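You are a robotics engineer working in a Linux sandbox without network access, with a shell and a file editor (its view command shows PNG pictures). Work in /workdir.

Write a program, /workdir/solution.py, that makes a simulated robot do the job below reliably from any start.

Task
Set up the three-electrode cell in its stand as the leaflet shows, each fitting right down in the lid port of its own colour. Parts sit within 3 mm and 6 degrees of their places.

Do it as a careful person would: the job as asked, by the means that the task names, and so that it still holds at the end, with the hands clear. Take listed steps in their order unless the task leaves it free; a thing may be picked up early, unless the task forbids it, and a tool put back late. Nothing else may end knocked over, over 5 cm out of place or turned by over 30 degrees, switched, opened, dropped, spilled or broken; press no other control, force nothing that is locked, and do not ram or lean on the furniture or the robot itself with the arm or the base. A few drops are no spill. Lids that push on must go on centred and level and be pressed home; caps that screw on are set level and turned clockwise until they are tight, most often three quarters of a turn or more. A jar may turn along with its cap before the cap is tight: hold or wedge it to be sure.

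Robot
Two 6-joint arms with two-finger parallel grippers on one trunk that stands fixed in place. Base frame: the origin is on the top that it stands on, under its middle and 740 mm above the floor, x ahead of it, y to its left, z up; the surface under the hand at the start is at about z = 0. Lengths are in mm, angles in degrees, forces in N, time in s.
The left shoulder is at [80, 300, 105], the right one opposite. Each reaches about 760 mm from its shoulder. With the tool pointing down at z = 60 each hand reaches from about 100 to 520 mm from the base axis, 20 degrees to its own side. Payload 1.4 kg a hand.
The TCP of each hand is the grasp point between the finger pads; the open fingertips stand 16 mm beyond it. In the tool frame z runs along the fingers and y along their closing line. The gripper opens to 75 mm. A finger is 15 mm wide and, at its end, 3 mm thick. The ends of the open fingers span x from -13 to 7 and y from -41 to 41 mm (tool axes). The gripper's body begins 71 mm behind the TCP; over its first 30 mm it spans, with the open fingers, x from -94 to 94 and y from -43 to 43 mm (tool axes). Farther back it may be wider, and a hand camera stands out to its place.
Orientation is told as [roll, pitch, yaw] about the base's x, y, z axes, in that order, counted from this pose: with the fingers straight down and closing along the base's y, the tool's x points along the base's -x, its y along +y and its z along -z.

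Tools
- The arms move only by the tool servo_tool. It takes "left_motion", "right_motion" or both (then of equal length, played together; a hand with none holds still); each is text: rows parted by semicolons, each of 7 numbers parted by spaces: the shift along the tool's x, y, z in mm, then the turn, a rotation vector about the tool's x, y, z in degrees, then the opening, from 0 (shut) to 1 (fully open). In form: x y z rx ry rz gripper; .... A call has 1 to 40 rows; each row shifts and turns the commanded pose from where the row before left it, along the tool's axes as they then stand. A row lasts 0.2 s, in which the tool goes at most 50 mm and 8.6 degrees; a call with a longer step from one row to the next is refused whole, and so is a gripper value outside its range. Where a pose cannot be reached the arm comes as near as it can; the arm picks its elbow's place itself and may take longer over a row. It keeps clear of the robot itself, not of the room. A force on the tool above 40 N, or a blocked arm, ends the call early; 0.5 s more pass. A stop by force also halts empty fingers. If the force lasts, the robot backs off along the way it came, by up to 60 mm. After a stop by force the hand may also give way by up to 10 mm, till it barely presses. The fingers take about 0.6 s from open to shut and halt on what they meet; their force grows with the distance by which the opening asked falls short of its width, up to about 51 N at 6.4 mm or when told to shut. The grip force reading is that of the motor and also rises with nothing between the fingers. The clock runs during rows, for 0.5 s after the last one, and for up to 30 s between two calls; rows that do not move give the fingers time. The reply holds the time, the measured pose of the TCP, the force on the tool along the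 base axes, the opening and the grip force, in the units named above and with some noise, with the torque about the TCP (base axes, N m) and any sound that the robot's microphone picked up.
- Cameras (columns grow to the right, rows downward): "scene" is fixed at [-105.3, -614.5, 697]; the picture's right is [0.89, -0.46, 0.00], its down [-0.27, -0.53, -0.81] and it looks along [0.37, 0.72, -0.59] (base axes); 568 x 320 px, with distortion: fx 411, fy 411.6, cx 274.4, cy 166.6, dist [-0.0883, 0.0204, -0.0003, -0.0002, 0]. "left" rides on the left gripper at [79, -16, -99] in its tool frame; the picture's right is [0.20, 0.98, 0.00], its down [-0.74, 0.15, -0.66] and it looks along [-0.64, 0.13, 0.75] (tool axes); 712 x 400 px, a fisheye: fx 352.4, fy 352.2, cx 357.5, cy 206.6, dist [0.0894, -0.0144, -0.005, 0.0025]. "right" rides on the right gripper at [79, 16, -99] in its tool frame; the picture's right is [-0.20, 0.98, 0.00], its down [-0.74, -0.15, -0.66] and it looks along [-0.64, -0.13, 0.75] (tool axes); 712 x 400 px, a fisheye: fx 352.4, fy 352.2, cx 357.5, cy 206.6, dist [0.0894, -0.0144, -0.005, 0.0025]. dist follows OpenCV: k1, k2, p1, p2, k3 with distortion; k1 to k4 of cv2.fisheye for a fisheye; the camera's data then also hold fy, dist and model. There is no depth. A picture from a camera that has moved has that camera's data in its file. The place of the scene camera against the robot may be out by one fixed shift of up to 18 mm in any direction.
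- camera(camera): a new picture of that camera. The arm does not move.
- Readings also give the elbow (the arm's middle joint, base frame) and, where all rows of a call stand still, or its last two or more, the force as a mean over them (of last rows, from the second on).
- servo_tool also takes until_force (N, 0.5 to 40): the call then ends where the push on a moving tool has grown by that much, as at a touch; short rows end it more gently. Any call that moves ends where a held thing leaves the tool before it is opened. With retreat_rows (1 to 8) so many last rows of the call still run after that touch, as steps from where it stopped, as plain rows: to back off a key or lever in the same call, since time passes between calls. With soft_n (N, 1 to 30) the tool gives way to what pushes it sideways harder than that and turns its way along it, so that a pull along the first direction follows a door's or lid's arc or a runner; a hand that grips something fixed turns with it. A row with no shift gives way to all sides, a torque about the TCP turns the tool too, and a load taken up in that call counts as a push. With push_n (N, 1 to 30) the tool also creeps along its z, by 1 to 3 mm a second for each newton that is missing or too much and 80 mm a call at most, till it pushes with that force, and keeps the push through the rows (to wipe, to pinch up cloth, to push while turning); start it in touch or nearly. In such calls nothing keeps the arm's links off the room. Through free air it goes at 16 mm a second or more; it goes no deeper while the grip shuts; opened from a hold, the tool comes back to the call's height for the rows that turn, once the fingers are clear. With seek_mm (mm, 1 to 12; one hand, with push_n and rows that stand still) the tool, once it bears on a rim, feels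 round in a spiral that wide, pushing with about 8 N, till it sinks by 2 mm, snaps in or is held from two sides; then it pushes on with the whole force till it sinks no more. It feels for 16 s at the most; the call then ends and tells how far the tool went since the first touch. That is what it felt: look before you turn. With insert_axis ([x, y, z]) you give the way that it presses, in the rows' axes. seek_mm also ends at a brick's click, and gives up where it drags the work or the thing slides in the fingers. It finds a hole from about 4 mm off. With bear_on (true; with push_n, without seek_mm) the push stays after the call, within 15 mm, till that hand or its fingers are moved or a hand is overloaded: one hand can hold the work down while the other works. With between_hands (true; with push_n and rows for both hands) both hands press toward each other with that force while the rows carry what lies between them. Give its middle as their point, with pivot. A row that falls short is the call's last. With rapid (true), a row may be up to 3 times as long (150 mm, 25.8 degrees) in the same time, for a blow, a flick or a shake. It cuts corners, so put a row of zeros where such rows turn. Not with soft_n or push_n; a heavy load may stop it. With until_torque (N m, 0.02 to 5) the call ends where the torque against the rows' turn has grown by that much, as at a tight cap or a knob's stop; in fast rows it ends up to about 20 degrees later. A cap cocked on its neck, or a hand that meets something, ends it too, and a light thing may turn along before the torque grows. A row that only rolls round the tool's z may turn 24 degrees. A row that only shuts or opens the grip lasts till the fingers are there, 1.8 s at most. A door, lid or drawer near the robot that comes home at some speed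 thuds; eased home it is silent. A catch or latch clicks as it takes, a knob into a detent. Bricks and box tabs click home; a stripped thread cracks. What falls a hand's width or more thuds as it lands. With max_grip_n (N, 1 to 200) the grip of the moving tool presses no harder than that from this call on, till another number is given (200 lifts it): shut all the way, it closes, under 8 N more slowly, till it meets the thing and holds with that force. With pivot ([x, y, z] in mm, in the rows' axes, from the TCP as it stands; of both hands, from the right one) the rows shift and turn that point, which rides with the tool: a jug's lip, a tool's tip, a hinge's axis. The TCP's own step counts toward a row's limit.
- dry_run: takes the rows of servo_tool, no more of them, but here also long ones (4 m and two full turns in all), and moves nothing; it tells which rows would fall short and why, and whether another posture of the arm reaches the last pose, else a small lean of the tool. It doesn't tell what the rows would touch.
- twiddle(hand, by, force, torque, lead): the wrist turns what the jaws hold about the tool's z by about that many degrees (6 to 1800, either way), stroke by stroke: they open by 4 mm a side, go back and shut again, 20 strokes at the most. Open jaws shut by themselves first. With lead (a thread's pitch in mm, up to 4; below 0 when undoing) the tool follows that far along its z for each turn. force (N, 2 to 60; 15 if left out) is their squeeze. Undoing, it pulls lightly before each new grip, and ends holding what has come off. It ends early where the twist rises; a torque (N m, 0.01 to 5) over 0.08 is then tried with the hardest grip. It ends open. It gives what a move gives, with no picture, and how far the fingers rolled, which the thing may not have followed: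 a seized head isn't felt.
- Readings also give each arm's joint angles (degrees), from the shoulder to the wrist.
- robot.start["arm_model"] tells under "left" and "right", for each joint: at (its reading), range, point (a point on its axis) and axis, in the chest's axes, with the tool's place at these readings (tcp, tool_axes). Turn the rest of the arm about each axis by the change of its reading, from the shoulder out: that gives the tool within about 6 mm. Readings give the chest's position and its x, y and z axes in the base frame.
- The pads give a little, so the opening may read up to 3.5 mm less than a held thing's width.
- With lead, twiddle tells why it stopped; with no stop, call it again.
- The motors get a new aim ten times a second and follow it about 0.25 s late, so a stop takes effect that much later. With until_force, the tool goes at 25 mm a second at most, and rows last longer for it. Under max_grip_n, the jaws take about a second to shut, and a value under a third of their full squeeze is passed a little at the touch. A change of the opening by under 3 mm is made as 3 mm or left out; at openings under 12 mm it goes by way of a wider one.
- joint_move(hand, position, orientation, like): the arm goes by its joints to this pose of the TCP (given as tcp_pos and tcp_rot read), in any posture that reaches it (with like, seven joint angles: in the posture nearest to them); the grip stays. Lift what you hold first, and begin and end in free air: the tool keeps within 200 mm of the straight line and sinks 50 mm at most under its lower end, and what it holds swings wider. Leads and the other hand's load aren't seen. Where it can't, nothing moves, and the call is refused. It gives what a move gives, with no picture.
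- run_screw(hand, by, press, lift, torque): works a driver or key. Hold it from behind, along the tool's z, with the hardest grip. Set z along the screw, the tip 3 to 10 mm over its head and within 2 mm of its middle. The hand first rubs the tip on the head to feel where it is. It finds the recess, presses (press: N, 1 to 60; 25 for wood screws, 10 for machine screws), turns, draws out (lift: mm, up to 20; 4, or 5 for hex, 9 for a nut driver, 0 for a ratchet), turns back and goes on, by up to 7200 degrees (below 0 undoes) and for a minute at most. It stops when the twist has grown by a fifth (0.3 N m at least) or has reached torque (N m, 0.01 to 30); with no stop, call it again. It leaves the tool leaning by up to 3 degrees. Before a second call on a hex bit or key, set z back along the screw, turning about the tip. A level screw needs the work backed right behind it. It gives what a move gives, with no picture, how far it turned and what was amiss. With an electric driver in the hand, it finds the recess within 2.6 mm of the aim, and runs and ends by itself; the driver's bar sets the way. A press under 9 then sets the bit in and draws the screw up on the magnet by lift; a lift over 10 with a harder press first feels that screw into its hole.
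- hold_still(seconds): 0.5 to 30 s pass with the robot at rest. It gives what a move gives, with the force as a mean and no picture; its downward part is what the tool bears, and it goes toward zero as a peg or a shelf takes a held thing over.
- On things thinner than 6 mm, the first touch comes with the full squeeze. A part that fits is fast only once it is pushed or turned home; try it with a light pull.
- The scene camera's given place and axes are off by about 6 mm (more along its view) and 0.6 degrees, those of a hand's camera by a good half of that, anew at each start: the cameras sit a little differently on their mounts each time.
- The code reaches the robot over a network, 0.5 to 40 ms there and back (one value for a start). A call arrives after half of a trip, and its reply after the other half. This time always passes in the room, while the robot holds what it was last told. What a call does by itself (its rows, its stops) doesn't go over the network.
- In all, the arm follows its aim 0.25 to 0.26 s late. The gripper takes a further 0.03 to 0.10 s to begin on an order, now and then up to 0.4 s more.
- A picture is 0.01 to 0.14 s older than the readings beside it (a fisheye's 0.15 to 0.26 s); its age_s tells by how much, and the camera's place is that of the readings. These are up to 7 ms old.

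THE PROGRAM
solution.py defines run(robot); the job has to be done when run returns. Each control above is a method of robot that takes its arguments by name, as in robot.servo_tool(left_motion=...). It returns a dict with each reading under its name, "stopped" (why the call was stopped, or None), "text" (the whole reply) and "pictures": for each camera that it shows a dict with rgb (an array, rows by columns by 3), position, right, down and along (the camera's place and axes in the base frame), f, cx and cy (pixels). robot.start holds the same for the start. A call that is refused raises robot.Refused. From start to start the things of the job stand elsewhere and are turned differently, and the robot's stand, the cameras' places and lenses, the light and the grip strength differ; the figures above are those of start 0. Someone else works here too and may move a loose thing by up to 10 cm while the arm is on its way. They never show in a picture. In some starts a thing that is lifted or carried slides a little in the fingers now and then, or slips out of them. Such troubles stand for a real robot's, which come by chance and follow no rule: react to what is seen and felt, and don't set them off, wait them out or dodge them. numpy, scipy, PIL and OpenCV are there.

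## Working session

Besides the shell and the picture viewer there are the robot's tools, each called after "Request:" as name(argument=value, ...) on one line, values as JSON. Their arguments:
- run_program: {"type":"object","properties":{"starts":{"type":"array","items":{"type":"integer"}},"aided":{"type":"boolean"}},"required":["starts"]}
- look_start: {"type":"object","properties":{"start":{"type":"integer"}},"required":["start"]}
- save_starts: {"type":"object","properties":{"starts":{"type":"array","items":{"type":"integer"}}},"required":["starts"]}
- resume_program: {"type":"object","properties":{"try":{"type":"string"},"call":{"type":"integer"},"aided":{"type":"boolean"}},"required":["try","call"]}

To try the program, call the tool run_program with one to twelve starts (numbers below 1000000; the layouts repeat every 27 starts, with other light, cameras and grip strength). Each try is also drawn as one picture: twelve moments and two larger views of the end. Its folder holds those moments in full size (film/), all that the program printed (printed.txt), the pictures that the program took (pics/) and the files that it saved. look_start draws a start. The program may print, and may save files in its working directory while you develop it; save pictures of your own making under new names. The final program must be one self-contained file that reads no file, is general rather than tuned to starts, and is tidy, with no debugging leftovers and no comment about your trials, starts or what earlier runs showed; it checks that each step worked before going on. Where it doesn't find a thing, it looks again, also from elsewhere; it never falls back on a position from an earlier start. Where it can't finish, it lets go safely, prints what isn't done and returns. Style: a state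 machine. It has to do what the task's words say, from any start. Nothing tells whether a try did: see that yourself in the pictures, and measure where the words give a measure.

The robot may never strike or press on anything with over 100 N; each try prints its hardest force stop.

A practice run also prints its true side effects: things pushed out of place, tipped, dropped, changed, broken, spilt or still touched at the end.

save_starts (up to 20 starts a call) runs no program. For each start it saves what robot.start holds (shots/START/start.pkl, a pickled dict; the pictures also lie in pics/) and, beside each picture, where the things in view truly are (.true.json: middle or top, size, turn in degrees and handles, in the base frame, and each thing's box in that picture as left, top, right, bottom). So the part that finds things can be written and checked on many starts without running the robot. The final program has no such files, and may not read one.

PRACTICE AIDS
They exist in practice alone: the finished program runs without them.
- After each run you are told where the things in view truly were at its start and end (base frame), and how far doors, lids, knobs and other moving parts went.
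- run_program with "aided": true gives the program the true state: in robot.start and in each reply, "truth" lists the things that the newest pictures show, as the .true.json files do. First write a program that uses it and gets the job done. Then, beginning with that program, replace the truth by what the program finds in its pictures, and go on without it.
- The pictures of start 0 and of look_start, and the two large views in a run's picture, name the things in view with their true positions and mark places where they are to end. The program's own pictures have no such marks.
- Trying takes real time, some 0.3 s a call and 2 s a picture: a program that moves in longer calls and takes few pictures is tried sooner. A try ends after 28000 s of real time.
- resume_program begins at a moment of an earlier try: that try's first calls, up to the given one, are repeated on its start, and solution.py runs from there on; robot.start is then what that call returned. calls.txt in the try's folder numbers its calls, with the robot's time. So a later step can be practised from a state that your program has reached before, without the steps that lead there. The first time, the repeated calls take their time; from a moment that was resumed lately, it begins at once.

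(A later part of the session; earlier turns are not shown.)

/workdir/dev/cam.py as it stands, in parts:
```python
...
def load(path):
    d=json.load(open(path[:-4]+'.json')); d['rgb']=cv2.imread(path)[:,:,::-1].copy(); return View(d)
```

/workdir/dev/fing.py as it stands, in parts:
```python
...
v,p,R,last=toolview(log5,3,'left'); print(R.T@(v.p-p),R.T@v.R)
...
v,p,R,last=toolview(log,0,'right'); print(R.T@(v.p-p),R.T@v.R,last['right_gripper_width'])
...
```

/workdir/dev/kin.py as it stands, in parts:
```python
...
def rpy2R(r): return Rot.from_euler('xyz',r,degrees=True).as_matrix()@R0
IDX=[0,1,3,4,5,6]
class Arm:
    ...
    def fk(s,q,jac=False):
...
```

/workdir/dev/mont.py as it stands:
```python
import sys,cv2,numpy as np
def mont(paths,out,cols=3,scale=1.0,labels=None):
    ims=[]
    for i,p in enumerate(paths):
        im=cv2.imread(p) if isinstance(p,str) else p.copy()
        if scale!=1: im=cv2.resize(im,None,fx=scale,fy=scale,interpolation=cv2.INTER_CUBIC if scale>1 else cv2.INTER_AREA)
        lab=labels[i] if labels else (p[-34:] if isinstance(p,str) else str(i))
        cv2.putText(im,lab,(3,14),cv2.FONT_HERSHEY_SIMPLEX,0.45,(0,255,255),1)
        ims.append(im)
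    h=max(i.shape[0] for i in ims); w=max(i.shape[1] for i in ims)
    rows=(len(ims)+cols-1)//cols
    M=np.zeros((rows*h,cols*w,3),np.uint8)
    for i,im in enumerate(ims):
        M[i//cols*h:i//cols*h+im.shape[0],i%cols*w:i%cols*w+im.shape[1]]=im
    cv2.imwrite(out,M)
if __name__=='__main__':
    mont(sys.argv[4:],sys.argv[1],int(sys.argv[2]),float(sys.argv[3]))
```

View /tmp/m2.png

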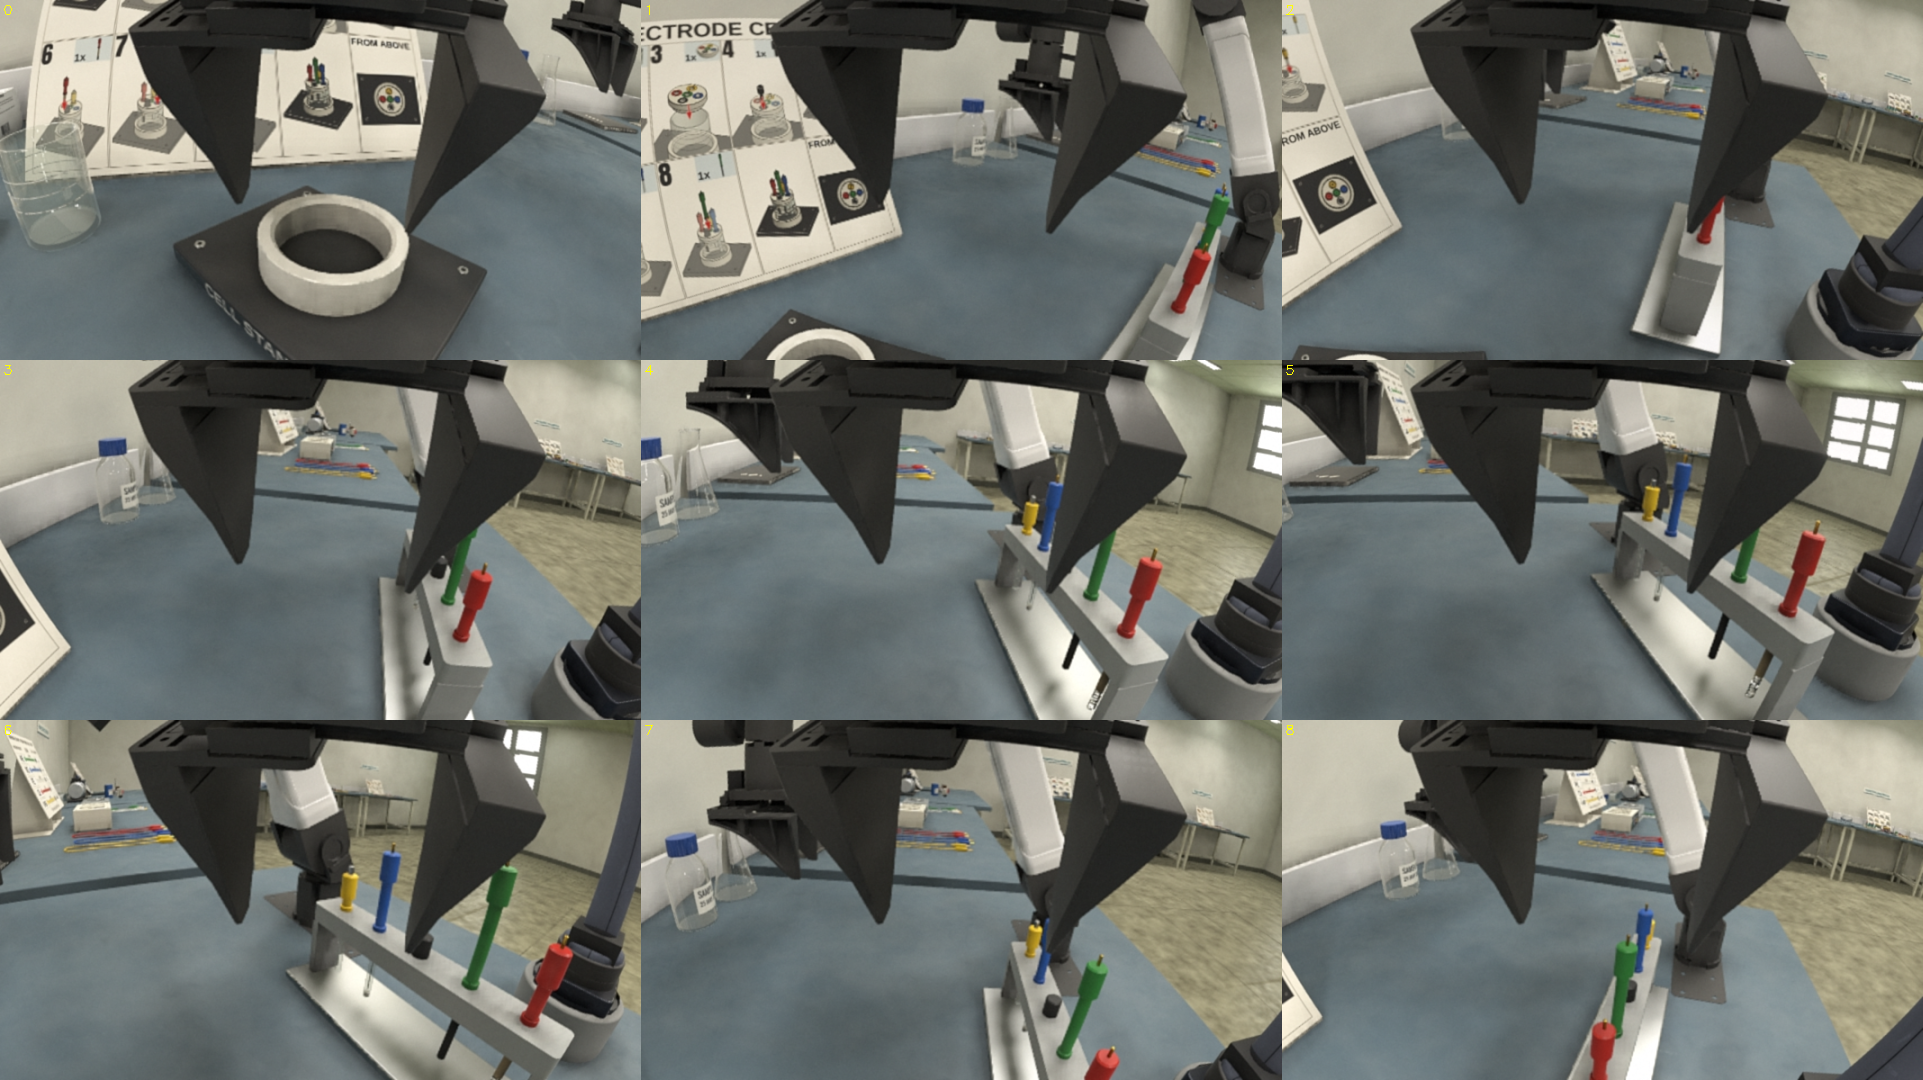

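```bash
cd /workdir; python3 - <<'E'
import sys,pickle; sys.path.insert(0,'dev')
import numpy as np
np.set_printoptions(precision=3,suppress=True,linewidth=200)
d=pickle.load(open('shots/0/start.pkl','rb'))
for h in ('left','right'):
    print(h); 
    for k,v in d['arm_model'][h].items(): print(k,v)
import glob
print({tuple(pickle.load(open(f,'rb'))['chest position']) for f in glob.glob('shots/*/start.pkl')})
from kin import *
start,log=pickle.load(open('runs/008_start2/log.pkl','rb'))
a=Arm(start,'left'); E=[]
for e in log:
    if e[0]=='servo' and e[1]=='left':
        r=e[4]; p,R=a.fk(np.array(r['left_joint angles'])[IDX]); E.append(np.r_[p-r['left_tcp_pos'],Rot.from_matrix(R@rpy2R(r['left_tcp_rot']).T).as_rotvec(degrees=True)])
E=np.array(E); print(E.mean(0),E.std(0)); print(r['text'])
E
ls runs/006_start0/pics/*.png; cat dev/fing.py
```

```text
left
at [0.55, 25.11, 0.0, 76.31, 79.28, 89.39, 0.87]
range [[-148.0, 173.0], [-88.0, 118.0], [0.0, 0.0], [2.0, 175.0], [-88.0, 88.0], [2.0, 178.0], [-118.0, 118.0]]
point [[60.0, 300.0, -40.9], [80.0, 299.8, 0.0], [80.0, 299.8, 0.0], [192.0, 298.7, 239.1], [444.1, 296.3, 249.4], [482.6, 295.9, 174.9], [442.7, 295.9, 140.1]]
axis [[0.0, 0.0, -1.0], [0.0096, 1.0, 0.0], [0.0, 0.0, 0.0], [0.0096, 1.0, 0.0], [0.0096, 1.0, 0.0], [0.9999, -0.0096, -0.0121], [0.0122, 0.0106, 0.9999]]
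slides [False, False, False, False, False, False, False]
tcp [397.1, 294.3, 9.7]
tool_axes [[-0.9999, -0.0055, 0.0123], [-0.0057, 0.9999, -0.0105], [-0.0122, -0.0106, -0.9999]]
right
at [0.43, 25.85, 0.0, 73.56, 81.73, 89.51, 0.9]
range [[-148.0, 173.0], [-88.0, 118.0], [0.0, 0.0], [2.0, 175.0], [-88.0, 88.0], [2.0, 178.0], [-118.0, 118.0]]
point [[60.0, -300.0, -40.9], [80.0, -299.8, 0.0], [80.0, -299.8, 0.0], [195.1, -299.0, 237.6], [446.6, -297.1, 256.7], [484.6, -296.8, 182.0], [444.4, -296.8, 147.5]]
axis [[0.0, 0.0, 1.0], [-0.0075, 1.0, 0.0], [0.0, 0.0, 0.0], [-0.0075, 1.0, 0.0], [-0.0075, 1.0, 0.0], [-0.9998, -0.0075, 0.0199], [-0.02, 0.0084, -0.9998]]
slides [False, False, False, False, False, False, False]
tcp [397.8, -295.4, 17.4]
tool_axes [[-0.9998, 0.0081, 0.0201], [0.0083, 0.9999, 0.0082], [-0.02, 0.0084, -0.9998]]
{(-0.0, 0.2, 105.1), (0.0, -0.1, 105.1), (0.2, 0.2, 105.0), (0.0, -0.0, 105.0), (-0.2, -0.1, 105.1), (0.1, -0.1, 104.9), (-0.0, -0.0, 104.9), (0.2, -0.1, 104.9), (0.0, -0.0, 105.3), (0.1, -0.1, 105.1), (-0.0, 0.1, 105.0), (-0.1, -0.0, 105.0), (0.1, -0.0, 104.9), (0.1, 0.1, 105.2), (0.0, 0.1, 104.9), (0.1, -0.0, 105.1), (0.0, 0.0, 104.8), (0.1, 0.1, 105.0), (-0.1, 0.1, 105.0), (0.1, 0.1, 104.9), (-0.1, -0.2, 105.0), (0.2, 0.1, 104.9), (-0.2, -0.2, 104.9), (-0.1, 0.1, 104.9), (-0.0, 0.2, 105.0), (-0.2, 0.1, 105.1), (0.1, -0.1, 105.2), (-0.1, -0.1, 105.0)}
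[0.085 0.052 0.139 0.004 0.004 0.005] [0.187 0.151 0.199 0.041 0.053 0.053]
time: 145.5
left_tcp_pos: [283.2, 143.6, 116.4]
left_tcp_rot: [-0.1, 11.1, -166.3]
left_contact_force: [2.9, -2.3, 1.5]
left_wrist_torque: [-0.09, -0.02, -0.04]
left_gripper_width: 0.0
left_grasp_force: 39.6
left_joint angles: [49.3, -10.4, 0.0, 118.6, 66.8, 99.9, -117.4]
left_elbow: [41.9, 320.8, 364.9]
left hand out of reach, approached as far as the arm can: row 3 (row 3: joint 6 at its end (1 is at the shoulder); short by 6.0 mm and 3.0 degrees)
right_tcp_pos: [262.5, -296.3, 214.6]
right_tcp_rot: [0.2, -20.3, 0.8]
right_contact_force: [0.1, -1.0, 0.4]
right_wrist_torque: [0.04, -0.02, -0.04]
right_gripper_width: 0.0
right_grasp_force: 40.2
right_joint angles: [0.9, -19.9, 0.0, 99.8, 79.9, 89.8, 0.0]
right_elbow: [-10.3, -300.9, 353.2]
left joints allow a turn about the tool's z of: [0.0, -250.0]
chest position: [0.1, -0.0, 105.1]
chest axes: [[1.0, 0.0, 0.0], [0.0, 1.0, 0.0], [0.0, 0.0, 1.0]]
runs/006_start0/pics/000_left.png
runs/006_start0/pics/000_right.png
runs/006_start0/pics/000_scene.png
runs/006_start0/pics/005_left.png
runs/006_start0/pics/007_left.png
runs/006_start0/pics/009_left.png
runs/006_start0/pics/012_left.png
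runs/006_start0/pics/014_left.png
runs/006_start0/pics/015_right.png
runs/006_start0/pics/017_left.png
runs/006_start0/pics/020_left.png
runs/006_start0/pics/022_left.png
runs/006_start0/pics/023_right.png
import sys,pickle; sys.path.insert(0,'dev')
from cam import *; from kin import rpy2R; from mont import mont
log=pickle.load(open('runs/006_start0/log.pkl','rb'))
log5=pickle.load(open('runs/005_start0/log.pkl','rb'))
def toolview(log,i,h):
    last=None;n=0
    for e in log:
        if e[0]=='servo': last=e[4]
        elif e[1]==h:
            if n==i:
                v=View(e[2]['pictures'][h]); R=rpy2R(last[h+'_tcp_rot']); p=np.array(last[h+'_tcp_pos'])
                return v,p,R,last
            n+=1
def ortho(v,p,R,f,lab):
    a,b=np.meshgrid(np.arange(-70,70,0.2),np.arange(-100,30,0.2))
    uv=v.proj(f(a,b)@R.T+p).astype(np.float32)
    im=cv2.remap(v.rgb,uv[...,0],uv[...,1],cv2.INTER_CUBIC)[:,:,::-1]
    im=(255*(im/255.)**0.6).astype(np.uint8).copy()
    for x in range(-60,70,10):
        cv2.line(im,((x+70)*5,0),((x+70)*5,650),(0,255,255) if x==0 else (0,130,0),1); cv2.putText(im,str(x),((x+70)*5,645),0,0.35,(0,0,255))
    for z in range(-90,30,10):
        cv2.line(im,(0,(z+100)*5),(700,(z+100)*5),(0,255,255) if z==0 else (0,130,0),1); cv2.putText(im,str(z),(0,(z+100)*5),0,0.35,(0,0,255))
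    return im
ims=[]
v,p,R,last=toolview(log5,3,'left'); print(R.T@(v.p-p),R.T@v.R)
ims.append(ortho(v,p,R,lambda a,b:np.stack([a,0*a+37.5,b],-1),'l+'))
v,p,R,last=toolview(log,0,'right'); print(R.T@(v.p-p),R.T@v.R,last['right_gripper_width'])
ims.append(ortho(v,p,R,lambda a,b:np.stack([0*a+5-b*0.3,a,b],-1),'r'))
v,_,_,last=toolview(log,6,'left'); R=rpy2R(last['right_tcp_rot']); p=np.array(last['right_tcp_pos'])
ims.append(ortho(v,p,R,lambda a,b:np.stack([a,0*a+5,b],-1),'side'))
v,_,_,last=toolview(log,4,'left'); R=rpy2R(last['right_tcp_rot']); p=np.array(last['right_tcp_pos'])
ims.append(ortho(v,p,R,lambda a,b:np.stack([0*a-3,a,b],-1),'front'))
mont(ims,'/tmp/m1.png',2)
```

```bash
cd /workdir; python3 - <<'E'
import sys; sys.path.insert(0,'dev')
import glob,cv2
from mont import mont
fs=[f'runs/006_start0/pics/{n}.png' for n in ('009_left','012_left','014_left','015_right','020_left','022_left')]
ims=[(255*(cv2.imread(f)[::-1,::-1]/255.)**0.7).astype('uint8') for f in fs]
mont(ims,'/tmp/m2.png',3,0.9)
E
```

```text
(no output)
```

View /tmp/m2.png

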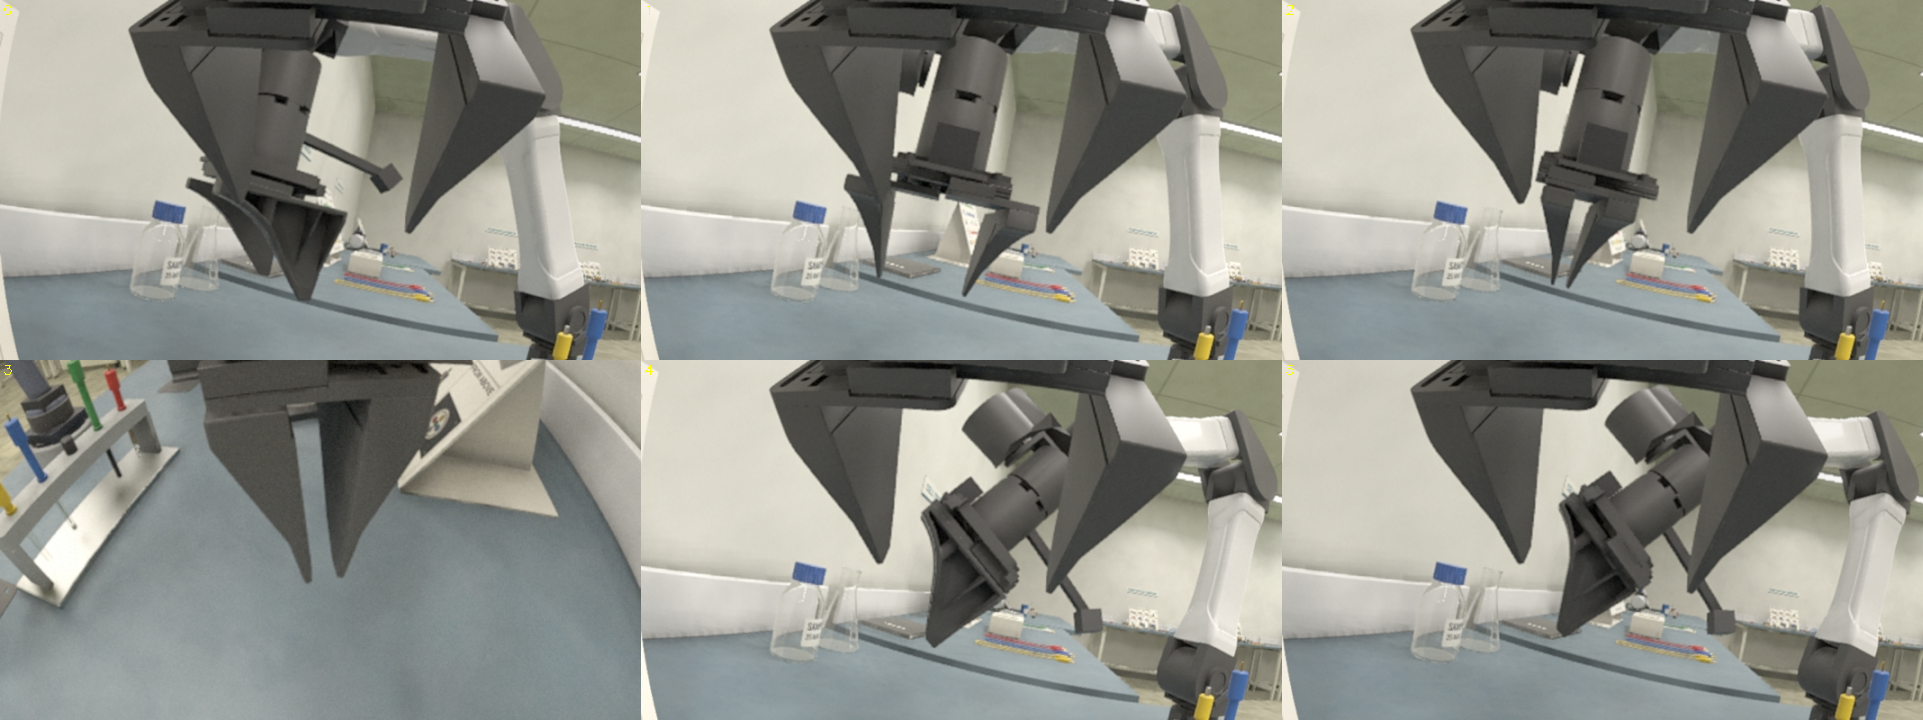

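```bash
mkdir -p /workdir/src; cd /workdir; cat > src/10_geometry.py <<'E'
import numpy as np
import cv2
from scipy.spatial.transform import Rotation

RAD = np.pi / 180
RNG = np.random.default_rng(0)


class Trouble(Exception):
    """A step did not work out; the state machine decides what comes next."""


# ---------------------------------------------------------------- geometry

def shift(p):
    p = np.asarray(p, float)
    M = np.zeros(p.shape[:-1] + (4, 4)) + np.eye(4)
    M[..., :3, 3] = p
    return M


def turn(axis, angle):
    angle = np.asarray(angle, float)
    M = np.zeros(angle.shape + (4, 4)) + np.eye(4)
    i, j = (axis + 1) % 3, (axis + 2) % 3
    M[..., i, i] = M[..., j, j] = np.cos(angle)
    M[..., j, i] = np.sin(angle)
    M[..., i, j] = -M[..., j, i]
    return M


def inv(M):
    return np.linalg.inv(M)


def apply(M, X):
    """Carries points (n, 3) by one pose or by a stack of poses."""
    return np.asarray(X, float) @ np.swapaxes(M[..., :3, :3], -1, -2) + M[..., None, :3, 3]


def small(d):
    """The pose made of a shift d[:3] and a rotation vector d[3:]."""
    d = np.asarray(d, float)
    M = shift(d[..., :3])
    M[..., :3, :3] = Rotation.from_rotvec(d[..., 3:].reshape(-1, 3)).as_matrix().reshape(d.shape[:-1] + (3, 3))
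    return M


def unsmall(M):
    w = Rotation.from_matrix(M[..., :3, :3].reshape(-1, 3, 3)).as_rotvec()
    return np.concatenate([M[..., :3, 3], w.reshape(M.shape[:-2] + (3,))], -1)


def norm(X):
    return np.linalg.norm(X, axis=-1)


def unit(X):
    return X / (norm(X)[..., None] + 1e-12)


def wrap(angle, period=2 * np.pi):
    return (angle + period / 2) % period - period / 2


def upright(x, y, z, yaw):
    return shift(np.stack(np.broadcast_arrays(x, y, z), -1)) @ turn(2, yaw)


def yaw_of(M):
    return np.arctan2(M[..., 1, 0], M[..., 0, 0])


def lean_of(M):
    return np.arccos(np.clip(M[..., 2, 2], -1, 1))


def hand_pose(p, yaw, tilt):
    """The tool at p with level jaws, its fingers raised from straight down by tilt towards yaw."""
    return shift(p) @ turn(2, yaw) @ turn(1, np.pi - np.asarray(tilt))


def between(A, B, n):
    """n poses along the straight line from A to B, both ends included."""
    return A @ small(np.linspace(0, 1, n)[:, None] * unsmall(inv(A) @ B))
E
cat > src/20_arm.py <<'E'


# ---------------------------------------------------------------- the arms

LINKS = np.array([[0, 0, 0], [20, 0, 105], [0, 0, 264], [-60, 0, 245], [0, 0, 74], [0, 0, 0.]])
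AXES = (2, 1, 1, 1, 0, 2)
TOOL = np.array([44.1, 0, 166.3])
OPEN = 75.0
LINK_BALLS = {
    0: [(0, 0, 35, 48), (20, 0, 105, 50)],
    1: [(0, 0, z, 40) for z in (60, 110, 160, 210)] + [(0, 0, 264, 46)],
    2: [(-60, 0, z, 38) for z in (40, 90, 140, 190, 245)],
    3: [(-35, 0, 35, 36), (-60, 0, 74, 42)],
}
# Cuts through a finger: z, near x, far x, thickness.
FINGER = np.array([[16, 3, -5, 3], [8, 5, -12, 5], [0, 6, -18, 7], [-10, 7, -26, 10], [-22, 8, -35, 14],
                   [-38, 10, -50, 20], [-58, 12, -75, 28]], float)


class Arm:
    """One arm: its kinematics, its shape, and moves that make up for the friction of its joints."""

    def __init__(self, robot, side):
        self.robot, self.side = robot, side
        model = robot.start["arm_model"][side]
        used = [0, 1, 3, 4, 5, 6]
        self.mirror = model["axis"][0][2]
        self.base = np.array(model["point"][0]) * [1, 1, 0]
        ends = (np.array(model["range"])[used].T - [0, 0, 0, 0, 90, 0]) * RAD
        ends[:, [0, 4, 5]] *= self.mirror
        self.low, self.high = ends.min(0), ends.max(0)
        self.read(robot.start)
        picture = robot.start["pictures"][side]
        self.mount = inv(self.tcp) @ camera_pose(picture)
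        self.aim = self.tcp
        self.opening = self.width / OPEN
        self.sag = np.zeros(6)
        self.drag = np.array([0.3, 0.8, 0.9, 0.8, 0.5, 0.7]) * RAD
        self.doubt = np.tile(np.diag([0.5, 0.2]) ** 2, (6, 1, 1))

    def read(self, reply):
        self.reply = reply
        self.tcp = shift(reply[self.side + "_tcp_pos"])
        rotation = Rotation.from_euler("xyz", reply[self.side + "_tcp_rot"], degrees=True)
        self.tcp[:3, :3] = rotation.as_matrix() * [-1, 1, -1]
        self.q = self.ik(self.tcp)
        self.width = reply[self.side + "_gripper_width"]
        self.force = np.array(reply[self.side + "_contact_force"])

    def frames(self, q, errors=None):
        """The frames of the six links and of the tool; errors holds one small pose ahead of each joint."""
        M, out = shift(self.base), []
        for j in range(6):
            M = M @ shift(LINKS[j])
            if errors is not None:
                M = M @ errors[..., j, :, :]
            M = M @ turn(AXES[j], q[..., j])
            out.append(M)
        return out + [M @ shift(TOOL)]

    def fk(self, q):
        return self.frames(q)[-1]

    def ik(self, T):
        """Joint angles with the elbow up; NaN where the pose is out of reach."""
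        R = T[..., :3, :3]
        wrist = T[..., :3, 3] - R @ TOOL - self.base
        pan = np.arctan2(wrist[..., 1], wrist[..., 0])
        R = turn(2, -pan)[..., :3, :3] @ R
        pitch = np.arctan2(R[..., 0, 2], R[..., 2, 2]) % (2 * np.pi)
        u = norm(wrist[..., :2]) - LINKS[1, 0] - LINKS[4, 2] * np.sin(pitch)
        v = wrist[..., 2] - LINKS[1, 2] - LINKS[4, 2] * np.cos(pitch)
        a, b = norm(LINKS[2:4])
        with np.errstate(invalid="ignore"):
            bend = np.arccos((u * u + v * v - a * a - b * b) / (2 * a * b))
        shoulder = np.arctan2(u, v) - np.arctan2(b * np.sin(bend), a + b * np.cos(bend))
        elbow = bend - np.arctan2(LINKS[3, 0], LINKS[3, 2])
        return np.stack([pan, shoulder, elbow, pitch - shoulder - elbow, -np.arcsin(np.clip(R[..., 1, 2], -1, 1)),
                         np.arctan2(R[..., 1, 0], R[..., 1, 1])], -1)

    def spare(self, q):
        """How far the joints are from their ends, in degrees."""
        return np.nan_to_num(np.minimum(q - self.low, self.high - q).min(-1) / RAD, nan=-99)

    def hand_balls(self, width):
        """The gripper as balls (x, y, z, radius) in the tool frame."""
        balls = [(-44, 0, z, 35) for z in (-170, -140, -110)]
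        balls += [(x, y, -80, 21) for x in (-72, -44, -16) for y in (-28, 0, 28)]
        eye = self.mount[:3, 3]
        balls += [(*(eye + k * ([-15, 0, -125] - eye)), r) for k, r in ((0, 19), (0.3, 12), (0.55, 12), (0.8, 12))]
        for z, near, far, thick in FINGER:
            r = thick / 2
            for x in np.linspace(near - r, far + r, 2 if z > 10 else 3):
                balls += [(x, side * (width / 2 + r), min(z, 16 - r), r) for side in (-1, 1)]
        return np.array(balls, float)

    def balls(self, frames, in_hand):
        """The links and the balls that ride with the tool, in the base frame: centres and radii."""
        groups = [(frames[j], np.array(b, float)) for j, b in LINK_BALLS.items()] + [(frames[-1], in_hand)]
        return (np.concatenate([apply(M, b[:, :3]) for M, b in groups], -2),
                np.concatenate([b[:, 3] for _, b in groups]))

    def play(self, poses, **options):
        """Sends commanded poses, one to a row. Returns False if the robot stopped or fell short."""
        for first in range(0, len(poses), 40):
            chunk = np.concatenate([self.aim[None], poses[first:first + 40]])
            steps = unsmall(inv(chunk[:-1]) @ chunk[1:]) / [1, 1, 1, RAD, RAD, RAD]
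            rows = "; ".join(" ".join("%.4f" % v for v in (*step, self.opening)) for step in steps)
            self.read(self.robot.servo_tool(**{self.side + "_motion": rows}, **options))
            self.aim = chunk[-1]
            if self.reply["stopped"] or "out of reach" in self.reply["text"]:
                self.aim = self.fk(self.q + self.sag)
                self.doubt[:, 0, 0] += 0.5
                return False
        return True

    def commands(self, q):
        return self.fk(np.clip(q + self.sag, self.low + 0.3 * RAD, self.high - 0.3 * RAD))

    def paced(self, poses, speed):
        """Rows along a dense line of poses, easing in and out; speed is in mm/s."""
        poses = np.concatenate([self.aim[None], poses])
        steps = unsmall(inv(poses[:-1]) @ poses[1:])
        rows = np.maximum(norm(steps[:, :3]) / (0.2 * speed), norm(steps[:, 3:]) / (min(8, 0.1 * speed) * RAD))
        along = np.r_[0, np.cumsum(rows + 1e-9)]
        count = int(np.ceil(along[-1]))
        pace = np.r_[0.35, 0.7, np.ones(count - 2), 0.7, 0.35] if count > 2 else np.ones(count)
        at = np.interp(np.cumsum(pace) / pace.sum() * along[-1], along, np.arange(len(along)))
        k = np.minimum(at.astype(int), len(steps) - 1)
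        return poses[k] @ small(steps[k] * (at - k)[:, None])

    def follow(self, path, speed, **options):
        """Runs along a dense line of joint angles, leading each joint by its friction, and rests at its end."""
        start, goal = self.q, path[-1]
        path = np.concatenate([start[None], path])
        edge, lead = start.copy(), np.zeros_like(path)
        for k in range(1, len(path)):
            moved = np.abs(path[k] - edge) > 0.06 * RAD
            lead[k] = np.where(moved, np.sign(path[k] - edge), lead[k - 1])
            edge = np.where(moved, path[k], edge)
        push = path[1:] + lead[1:] * self.drag
        if speed < 50:
            early = lead[np.argmax(lead != 0, 0), np.arange(6)]
            push = path[1:] + np.where(lead[1:] != 0, lead[1:], early) * self.drag
            rows = [self.paced(self.commands(start + early * self.drag)[None], 100)]
            rested, self.aim = self.aim, rows[0][-1]
            rows.append(self.paced(self.commands(push), speed))
            self.aim = rested
        else:
            rows = [self.paced(self.commands(push), speed)]
        rows += [self.commands(np.array([push[-1]] * 3 + [goal]))]
        if not self.play(np.concatenate(rows), **options):
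            return False
        self.learn(goal - self.q, lead[-1], np.abs(goal - start).max() / RAD)
        return True

    def learn(self, miss, way, travel):
        """Updates each joint's sag and friction from what it missed its goal by."""
        for j in np.flatnonzero(way):
            self.doubt[j] += np.diag([0.03 ** 2 + min(0.02 * travel, 0.3) ** 2, 0.02 ** 2])
            h = np.array([1, way[j]])
            gain = self.doubt[j] @ h / (h @ self.doubt[j] @ h + 0.08 ** 2)
            self.doubt[j] -= np.outer(gain, h @ self.doubt[j])
            change = gain * np.clip(miss[j], -1.5 * RAD, 1.5 * RAD)
            self.sag[j] += change[0]
            self.drag[j] = np.clip(self.drag[j] + change[1], 0.05 * RAD, 2 * RAD)

    def settle(self, goal, point=(0, 0, 0), tolerance=0.4, tries=6):
        """Nudges the joints until a point that rides with the tool is where the joint angles goal put it."""
        for _ in range(tries):
            miss = norm(apply(self.fk(goal), [point])[0] - apply(self.tcp, [point])[0])
            if miss < tolerance and np.abs(goal - self.q).max() < tolerance * RAD:
                break
            self.follow(goal[None], 100)

    def grip(self, width, force=200):
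        """Sets the jaws and waits for them."""
        self.opening = width / OPEN
        self.play(np.array([self.aim] * (8 if width == 0 else 4)), max_grip_n=force)


def camera_pose(picture):
    u, _, vt = np.linalg.svd(np.array([picture["right"], picture["down"], picture["along"]], float).T)
    M = shift(picture["position"])
    M[:3, :3] = u @ vt
    return M
E
cat > dev/build.py <<'E'
import sys,glob
def source(extra=(),skip=()):
    fs=[f for f in sorted(glob.glob('/workdir/src/*.py')) if not any(s in f for s in skip)]+list(extra)
    return ''.join(open(f).read() for f in fs)
if __name__=='__main__':
    extra=[a for a in sys.argv[1:] if not a.startswith('-')]
    open('/workdir/solution.py','w').write(source(extra))
E
cat > dev/lib.py <<'E'
import sys,glob,pickle,json,os,time
sys.path.insert(0,'/workdir/dev')
for _f in sorted(glob.glob('/workdir/src/*.py')): exec(compile(open(_f).read(),_f,'exec'))
from mont import mont
np.set_printoptions(precision=2,suppress=True,linewidth=200)
class Fake:
    def __init__(s,start): s.start=start
def shot(n): return pickle.load(open(f'/workdir/shots/{n}/start.pkl','rb'))
E
python3 - <<'E'
import sys; sys.path.insert(0,'dev')
from lib import *
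for side in ('left','right'):
  M=[]
  for n in range(0,13):
    a=Arm(Fake(shot(n)),side); M.append(unsmall(a.mount)/[1,1,1,RAD,RAD,RAD])
  print(np.mean(M,0),np.std(M,0),a.low/RAD,a.high/RAD)
print(shot(0)['pictures']['left']['position'],shot(0)['pictures']['left']['right'])
start,log=pickle.load(open('runs/008_start2/log.pkl','rb'))
a=Arm(Fake(start),'left'); E=[]
for e in log:
    if e[0]=='servo' and e[1]=='left':
        r=e[4]; a.read(r); q=(np.array(r['left_joint angles'])[[0,1,3,4,5,6]]-[0,0,0,0,90,0])*[-1,1,1,1,-1,-1]
        E.append(np.r_[a.q/RAD-q,unsmall(inv(a.tcp)@a.fk(a.q))[:3],unsmall(inv(a.tcp)@a.fk(q*RAD))[:3]])
print(np.mean(E,0),np.std(E,0))
for t in (15,20,25,30,35,40,45,60):
    r,z=np.meshgrid(np.arange(120,660,30),np.arange(0,400,2.)); q=a.ik(hand_pose(np.stack([60+r,300+0*r,z],-1),0,t*RAD)); ok=a.spare(q)>2
    print(t,(z*ok).max(0).astype(int), np.where(ok,z,999).min(0).astype(int)[:5])
print(r[0])
E
```

```text
[ 79.3  -16.18 -99.13 -34.36 -27.97  74.7 ] [0.5  0.85 0.22 0.05 0.05 0.06] [-173.  -88.    2.  -88.  -88. -118.] [148. 118. 175.  88.  88. 118.]
[ 78.86  16.45 -98.98 -29.5  -36.24  96.84] [0.18 0.23 0.16 0.06 0.06 0.07] [-148.  -88.    2.  -88.  -88. -118.] [173. 118. 175.  88.  88. 118.]
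[319.4 279.9 214.9] [-0.21  0.98 -0.01]
[-0.01  0.   -0.01 -0.    0.   -0.01 -0.    0.    0.    0.05  0.03  0.03] [0.05 0.05 0.05 0.05 0.04 0.05 0.   0.   0.   0.16 0.19 0.2 ]
15 [184 202 214 224 228 230 228 222 214 200 182 158 124  74   0   0   0   0] [0 0 0 0 0]
20 [198 218 232 242 250 252 252 248 240 228 212 190 160 118  54   0   0   0] [0 0 0 0 0]
25 [214 236 252 264 270 274 276 272 266 256 240 220 194 156 104  34   0   0] [0 0 0 0 0]
30 [232 256 272 284 294 298 300 296 292 282 268 250 224 190 148  92  10   0] [0 0 0 0 0]
35 [252 276 294 308 316 322 324 322 316 308 296 278 254 222 184 138  76   0] [0 0 0 0 0]
40 [274 298 318 330 340 346 348 346 342 334 322 304 280 252 218 178 128  56] [0 0 0 0 0]
45 [298 324 342 356 364 370 372 372 366 358 346 330 306 282 250 214 170 114] [38  0  0  0  0]
60 [  0 398 398 398 398 398 398 398 398 398 398 398 384 362 340 312 280 240] [999 110  52  42  36]
[120 150 180 210 240 270 300 330 360 390 420 450 480 510 540 570 600 630]
```

```bash
cd /workdir; python3 - <<'E'
import sys; sys.path.insert(0,'dev')
from lib import *
for n in [n for n in range(0,39) if n!=14]:
    print(n,[list(np.round(Arm(Fake(shot(n)),side).mount[:3,3],1).astype(float).tolist()) for side in ('left','right')],end='; ' if n%2==0 else '\n')
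print(list(shot(0)['pictures']['left']['position']),list(shot(0)['pictures']['left']['right']))
for run in ('008_start2','008_start18'):
  start,log=pickle.load(open(f'runs/{run}/log.pkl','rb'))
  A={s:Arm(Fake(start),s) for s in ('left','right')}; E=[]
  for e in log:
    if e[0]=='servo': A[e[1]].read(e[4])
    elif e[1]!='scene': E.append(unsmall(inv(A[e[1]].tcp)@camera_pose(e[2]['pictures'][e[1]]))/[1,1,1,RAD,RAD,RAD])
  print(np.mean(E,0),np.std(E,0),A['left'].mount[:3,3],A['right'].mount[:3,3])
E
```

```text
0 [[79.0, -14.8, -99.1], [79.0, 16.2, -98.7]]; 1 [[78.9, -15.6, -99.1], [78.7, 16.4, -98.8]]
2 [[79.3, -15.3, -99.6], [78.9, 16.2, -99.1]]; 3 [[80.0, -16.9, -99.2], [78.7, 16.5, -98.9]]
4 [[79.8, -16.9, -99.2], [78.9, 17.0, -99.0]]; 5 [[78.4, -17.2, -99.3], [79.2, 16.4, -98.9]]
6 [[79.5, -17.2, -98.9], [79.0, 16.7, -99.2]]; 7 [[79.5, -16.1, -99.2], [78.7, 16.5, -99.1]]
8 [[79.1, -15.5, -99.4], [78.6, 16.3, -99.2]]; 9 [[79.2, -15.5, -99.1], [78.8, 16.4, -99.0]]
10 [[78.5, -17.3, -98.9], [79.2, 16.3, -99.2]]; 11 [[80.1, -16.6, -98.9], [78.8, 16.8, -99.0]]
12 [[79.3, -15.3, -98.8], [78.8, 16.2, -98.8]]; 13 [[80.4, -16.0, -98.8], [78.7, 16.6, -99.2]]
15 [[79.1, -15.4, -99.3], [78.6, 16.1, -99.2]]
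16 [[78.2, -17.1, -99.0], [79.2, 16.5, -99.0]]; 17 [[78.6, -17.2, -98.8], [79.2, 16.3, -98.9]]
18 [[80.1, -17.3, -98.5], [79.1, 16.8, -98.8]]; 19 [[77.8, -16.1, -99.3], [79.3, 16.3, -98.7]]
20 [[79.3, -15.3, -99.1], [78.8, 16.0, -98.8]]; 21 [[78.4, -15.5, -99.2], [79.0, 16.1, -99.1]]
22 [[78.7, -15.5, -98.8], [78.8, 16.1, -98.9]]; 23 [[78.6, -15.6, -98.9], [79.2, 16.1, -99.2]]
24 [[78.2, -17.1, -99.1], [79.3, 16.3, -98.8]]; 25 [[76.6, -16.3, -97.6], [79.4, 16.0, -98.7]]
26 [[79.1, -15.2, -99.0], [78.6, 16.1, -98.9]]; 27 [[78.9, -15.5, -99.2], [78.9, 16.0, -99.0]]
28 [[78.5, -17.3, -99.1], [79.5, 16.1, -99.0]]; 29 [[80.1, -15.6, -99.2], [78.9, 16.4, -99.1]]
30 [[77.7, -16.3, -99.1], [79.3, 16.2, -98.7]]; 31 [[77.8, -16.7, -98.8], [79.6, 16.3, -99.4]]
32 [[78.2, -16.2, -99.0], [79.5, 16.1, -99.0]]; 33 [[79.2, -17.2, -99.0], [79.1, 16.9, -98.9]]
34 [[77.9, -16.3, -99.0], [79.3, 16.5, -99.2]]; 35 [[79.4, -15.5, -99.1], [78.4, 16.1, -99.3]]
36 [[77.9, -15.6, -99.0], [79.5, 16.1, -98.6]]; 37 [[78.1, -15.9, -99.1], [79.1, 15.7, -98.8]]
38 [[78.4, -16.8, -99.4], [79.4, 16.6, -99.1]]; [np.float64(319.4), np.float64(279.9), np.float64(214.9)] [np.float64(-0.2092), np.float64(0.9778), np.float64(-0.0086)]
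[ 79.26 -16.13 -99.1  -34.38 -27.91  74.68] [0.58 0.79 0.16 0.11 0.07 0.04] [ 79.33 -15.26 -99.65] [ 78.93  16.23 -99.07]
[ 78.92  16.49 -98.85 -29.51 -36.28  96.86] [0.31 0.24 0.19 0.09 0.05 0.04] [ 80.11 -17.27 -98.49] [ 79.1   16.77 -98.77]
```

```bash
cd /workdir; python3 - <<'E'
import sys; sys.path.insert(0,'dev')
from lib import *
for run in ('008_start2','008_start18'):
  start,log=pickle.load(open(f'runs/{run}/log.pkl','rb'))
  A={s:Arm(Fake(start),s) for s in ('left','right')}; E=[]
  for e in log:
    if e[0]=='servo': A[e[1]].read(e[4])
    elif e[1]!='scene':
        a=A[e[1]]; C=camera_pose(e[2]['pictures'][e[1]]); E.append(np.r_[C[:3,3]-apply(a.tcp,[[79,16.3*a.mirror,-99]])[0],C[:3,3],a.q/RAD, e[2]['pictures'][e[1]]['age_s']])
  print(np.array(E)[:12])
E
```

```text
[[ -0.1    0.85   0.19 179.6   90.7  231.6  -29.71  -4.11 109.68  76.97   4.99 -64.     0.21]
 [ -0.16   0.97  -0.04 238.3  271.9  231.   -45.05  -9.43 115.35  76.89  -7.04  59.85   0.2 ]
 [ -0.26   0.72   0.04 136.2   66.1  230.6  -46.18   5.34  99.79  76.98   4.02 -48.35   0.22]
 [ -0.22   1.04   0.04 276.2  246.6  207.6  -42.69  -0.35 110.54  71.37  -3.36  63.56   0.21]
 [ -0.     0.78   0.04 139.5  150.4  231.7  -30.26  -1.6  111.98  81.96   6.81 -34.05   0.2 ]
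 [ -0.39   0.91   0.06 199.9  305.9  240.6  -37.35 -15.35 115.34  82.09  -1.55  52.21   0.22]
 [ -0.28   0.77   0.26 195.6  248.9  208.3  -47.19  -4.97 115.27  74.01  -1.46  37.89   0.21]
 [ -0.2    1.27  -0.07 194.6  245.9  207.9  -47.92  -3.77 114.95  74.35  -2.13  36.69   0.21]
 [  0.02   0.86   0.27 200.   243.9  210.6  -47.21  -5.07 113.55  73.16  -1.15  37.87   0.22]
 [ -0.33   1.11   0.05 134.8  145.3  215.2  -26.3   -7.9  121.64  73.56  12.75 -41.56   0.21]
 [ -0.11   1.05   0.37 108.5   77.7  208.1  -44.01 -17.79 124.41  72.83   2.41 -81.34   0.2 ]
 [ -0.23   1.17   0.22 217.   300.4  205.2  -37.83 -16.31 121.8   73.28   1.71  59.55   0.21]]
[[  -0.09    0.28   -0.31  181.4  -362.    231.8    10.1   -12.47  116.85   79.97    4.01  -46.52    0.24]
 [   0.23    0.07    0.27  277.9  -177.4   277.8    -3.18  -11.54  108.37   82.48  -10.96   78.55    0.25]
 [  -0.04    0.33   -0.02  243.6  -175.6   236.6    -2.74  -19.36  122.11   77.98   -8.61   79.86    0.24]
 [   0.06    0.38   -0.09  141.3  -387.1   226.7   -12.87  -13.28  117.71   78.04    3.83  -37.94    0.23]
 [  -0.1     0.13   -0.39  280.4  -203.2   211.4    -8.07  -11.45  119.18   71.48   -3.22   74.89    0.23]
 [   0.32    0.1    -0.2   203.3  -143.5   237.3    10.61  -19.14  119.11   82.38   -3.28   77.69    0.25]
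 [   0.34    0.3    -0.15  202.9  -203.7   210.5    -7.18  -17.64  124.14   75.62   -2.67   54.86    0.24]
 [   0.38    0.17   -0.37  201.7  -204.7   202.5    -7.08  -16.39  125.19   75.65   -1.63   54.76    0.25]
 [   0.02    0.25   -0.24  204.6  -206.7   210.8    -7.85  -17.27  123.7    74.77   -2.97   53.44    0.25]
 [   0.06    0.53    0.01  207.8  -388.    217.1    19.91  -33.83  135.95   73.99   12.61  -86.33    0.23]
 [   0.3     0.26   -0.06  117.2  -195.9   218.8    17.31  -19.48  123.04   78.19   -1.72   32.7     0.23]
 [   0.14    0.3    -0.34  166.7  -345.5   221.7    17.98  -13.93  123.02   78.25    8.84  -40.15    0.24]]
```

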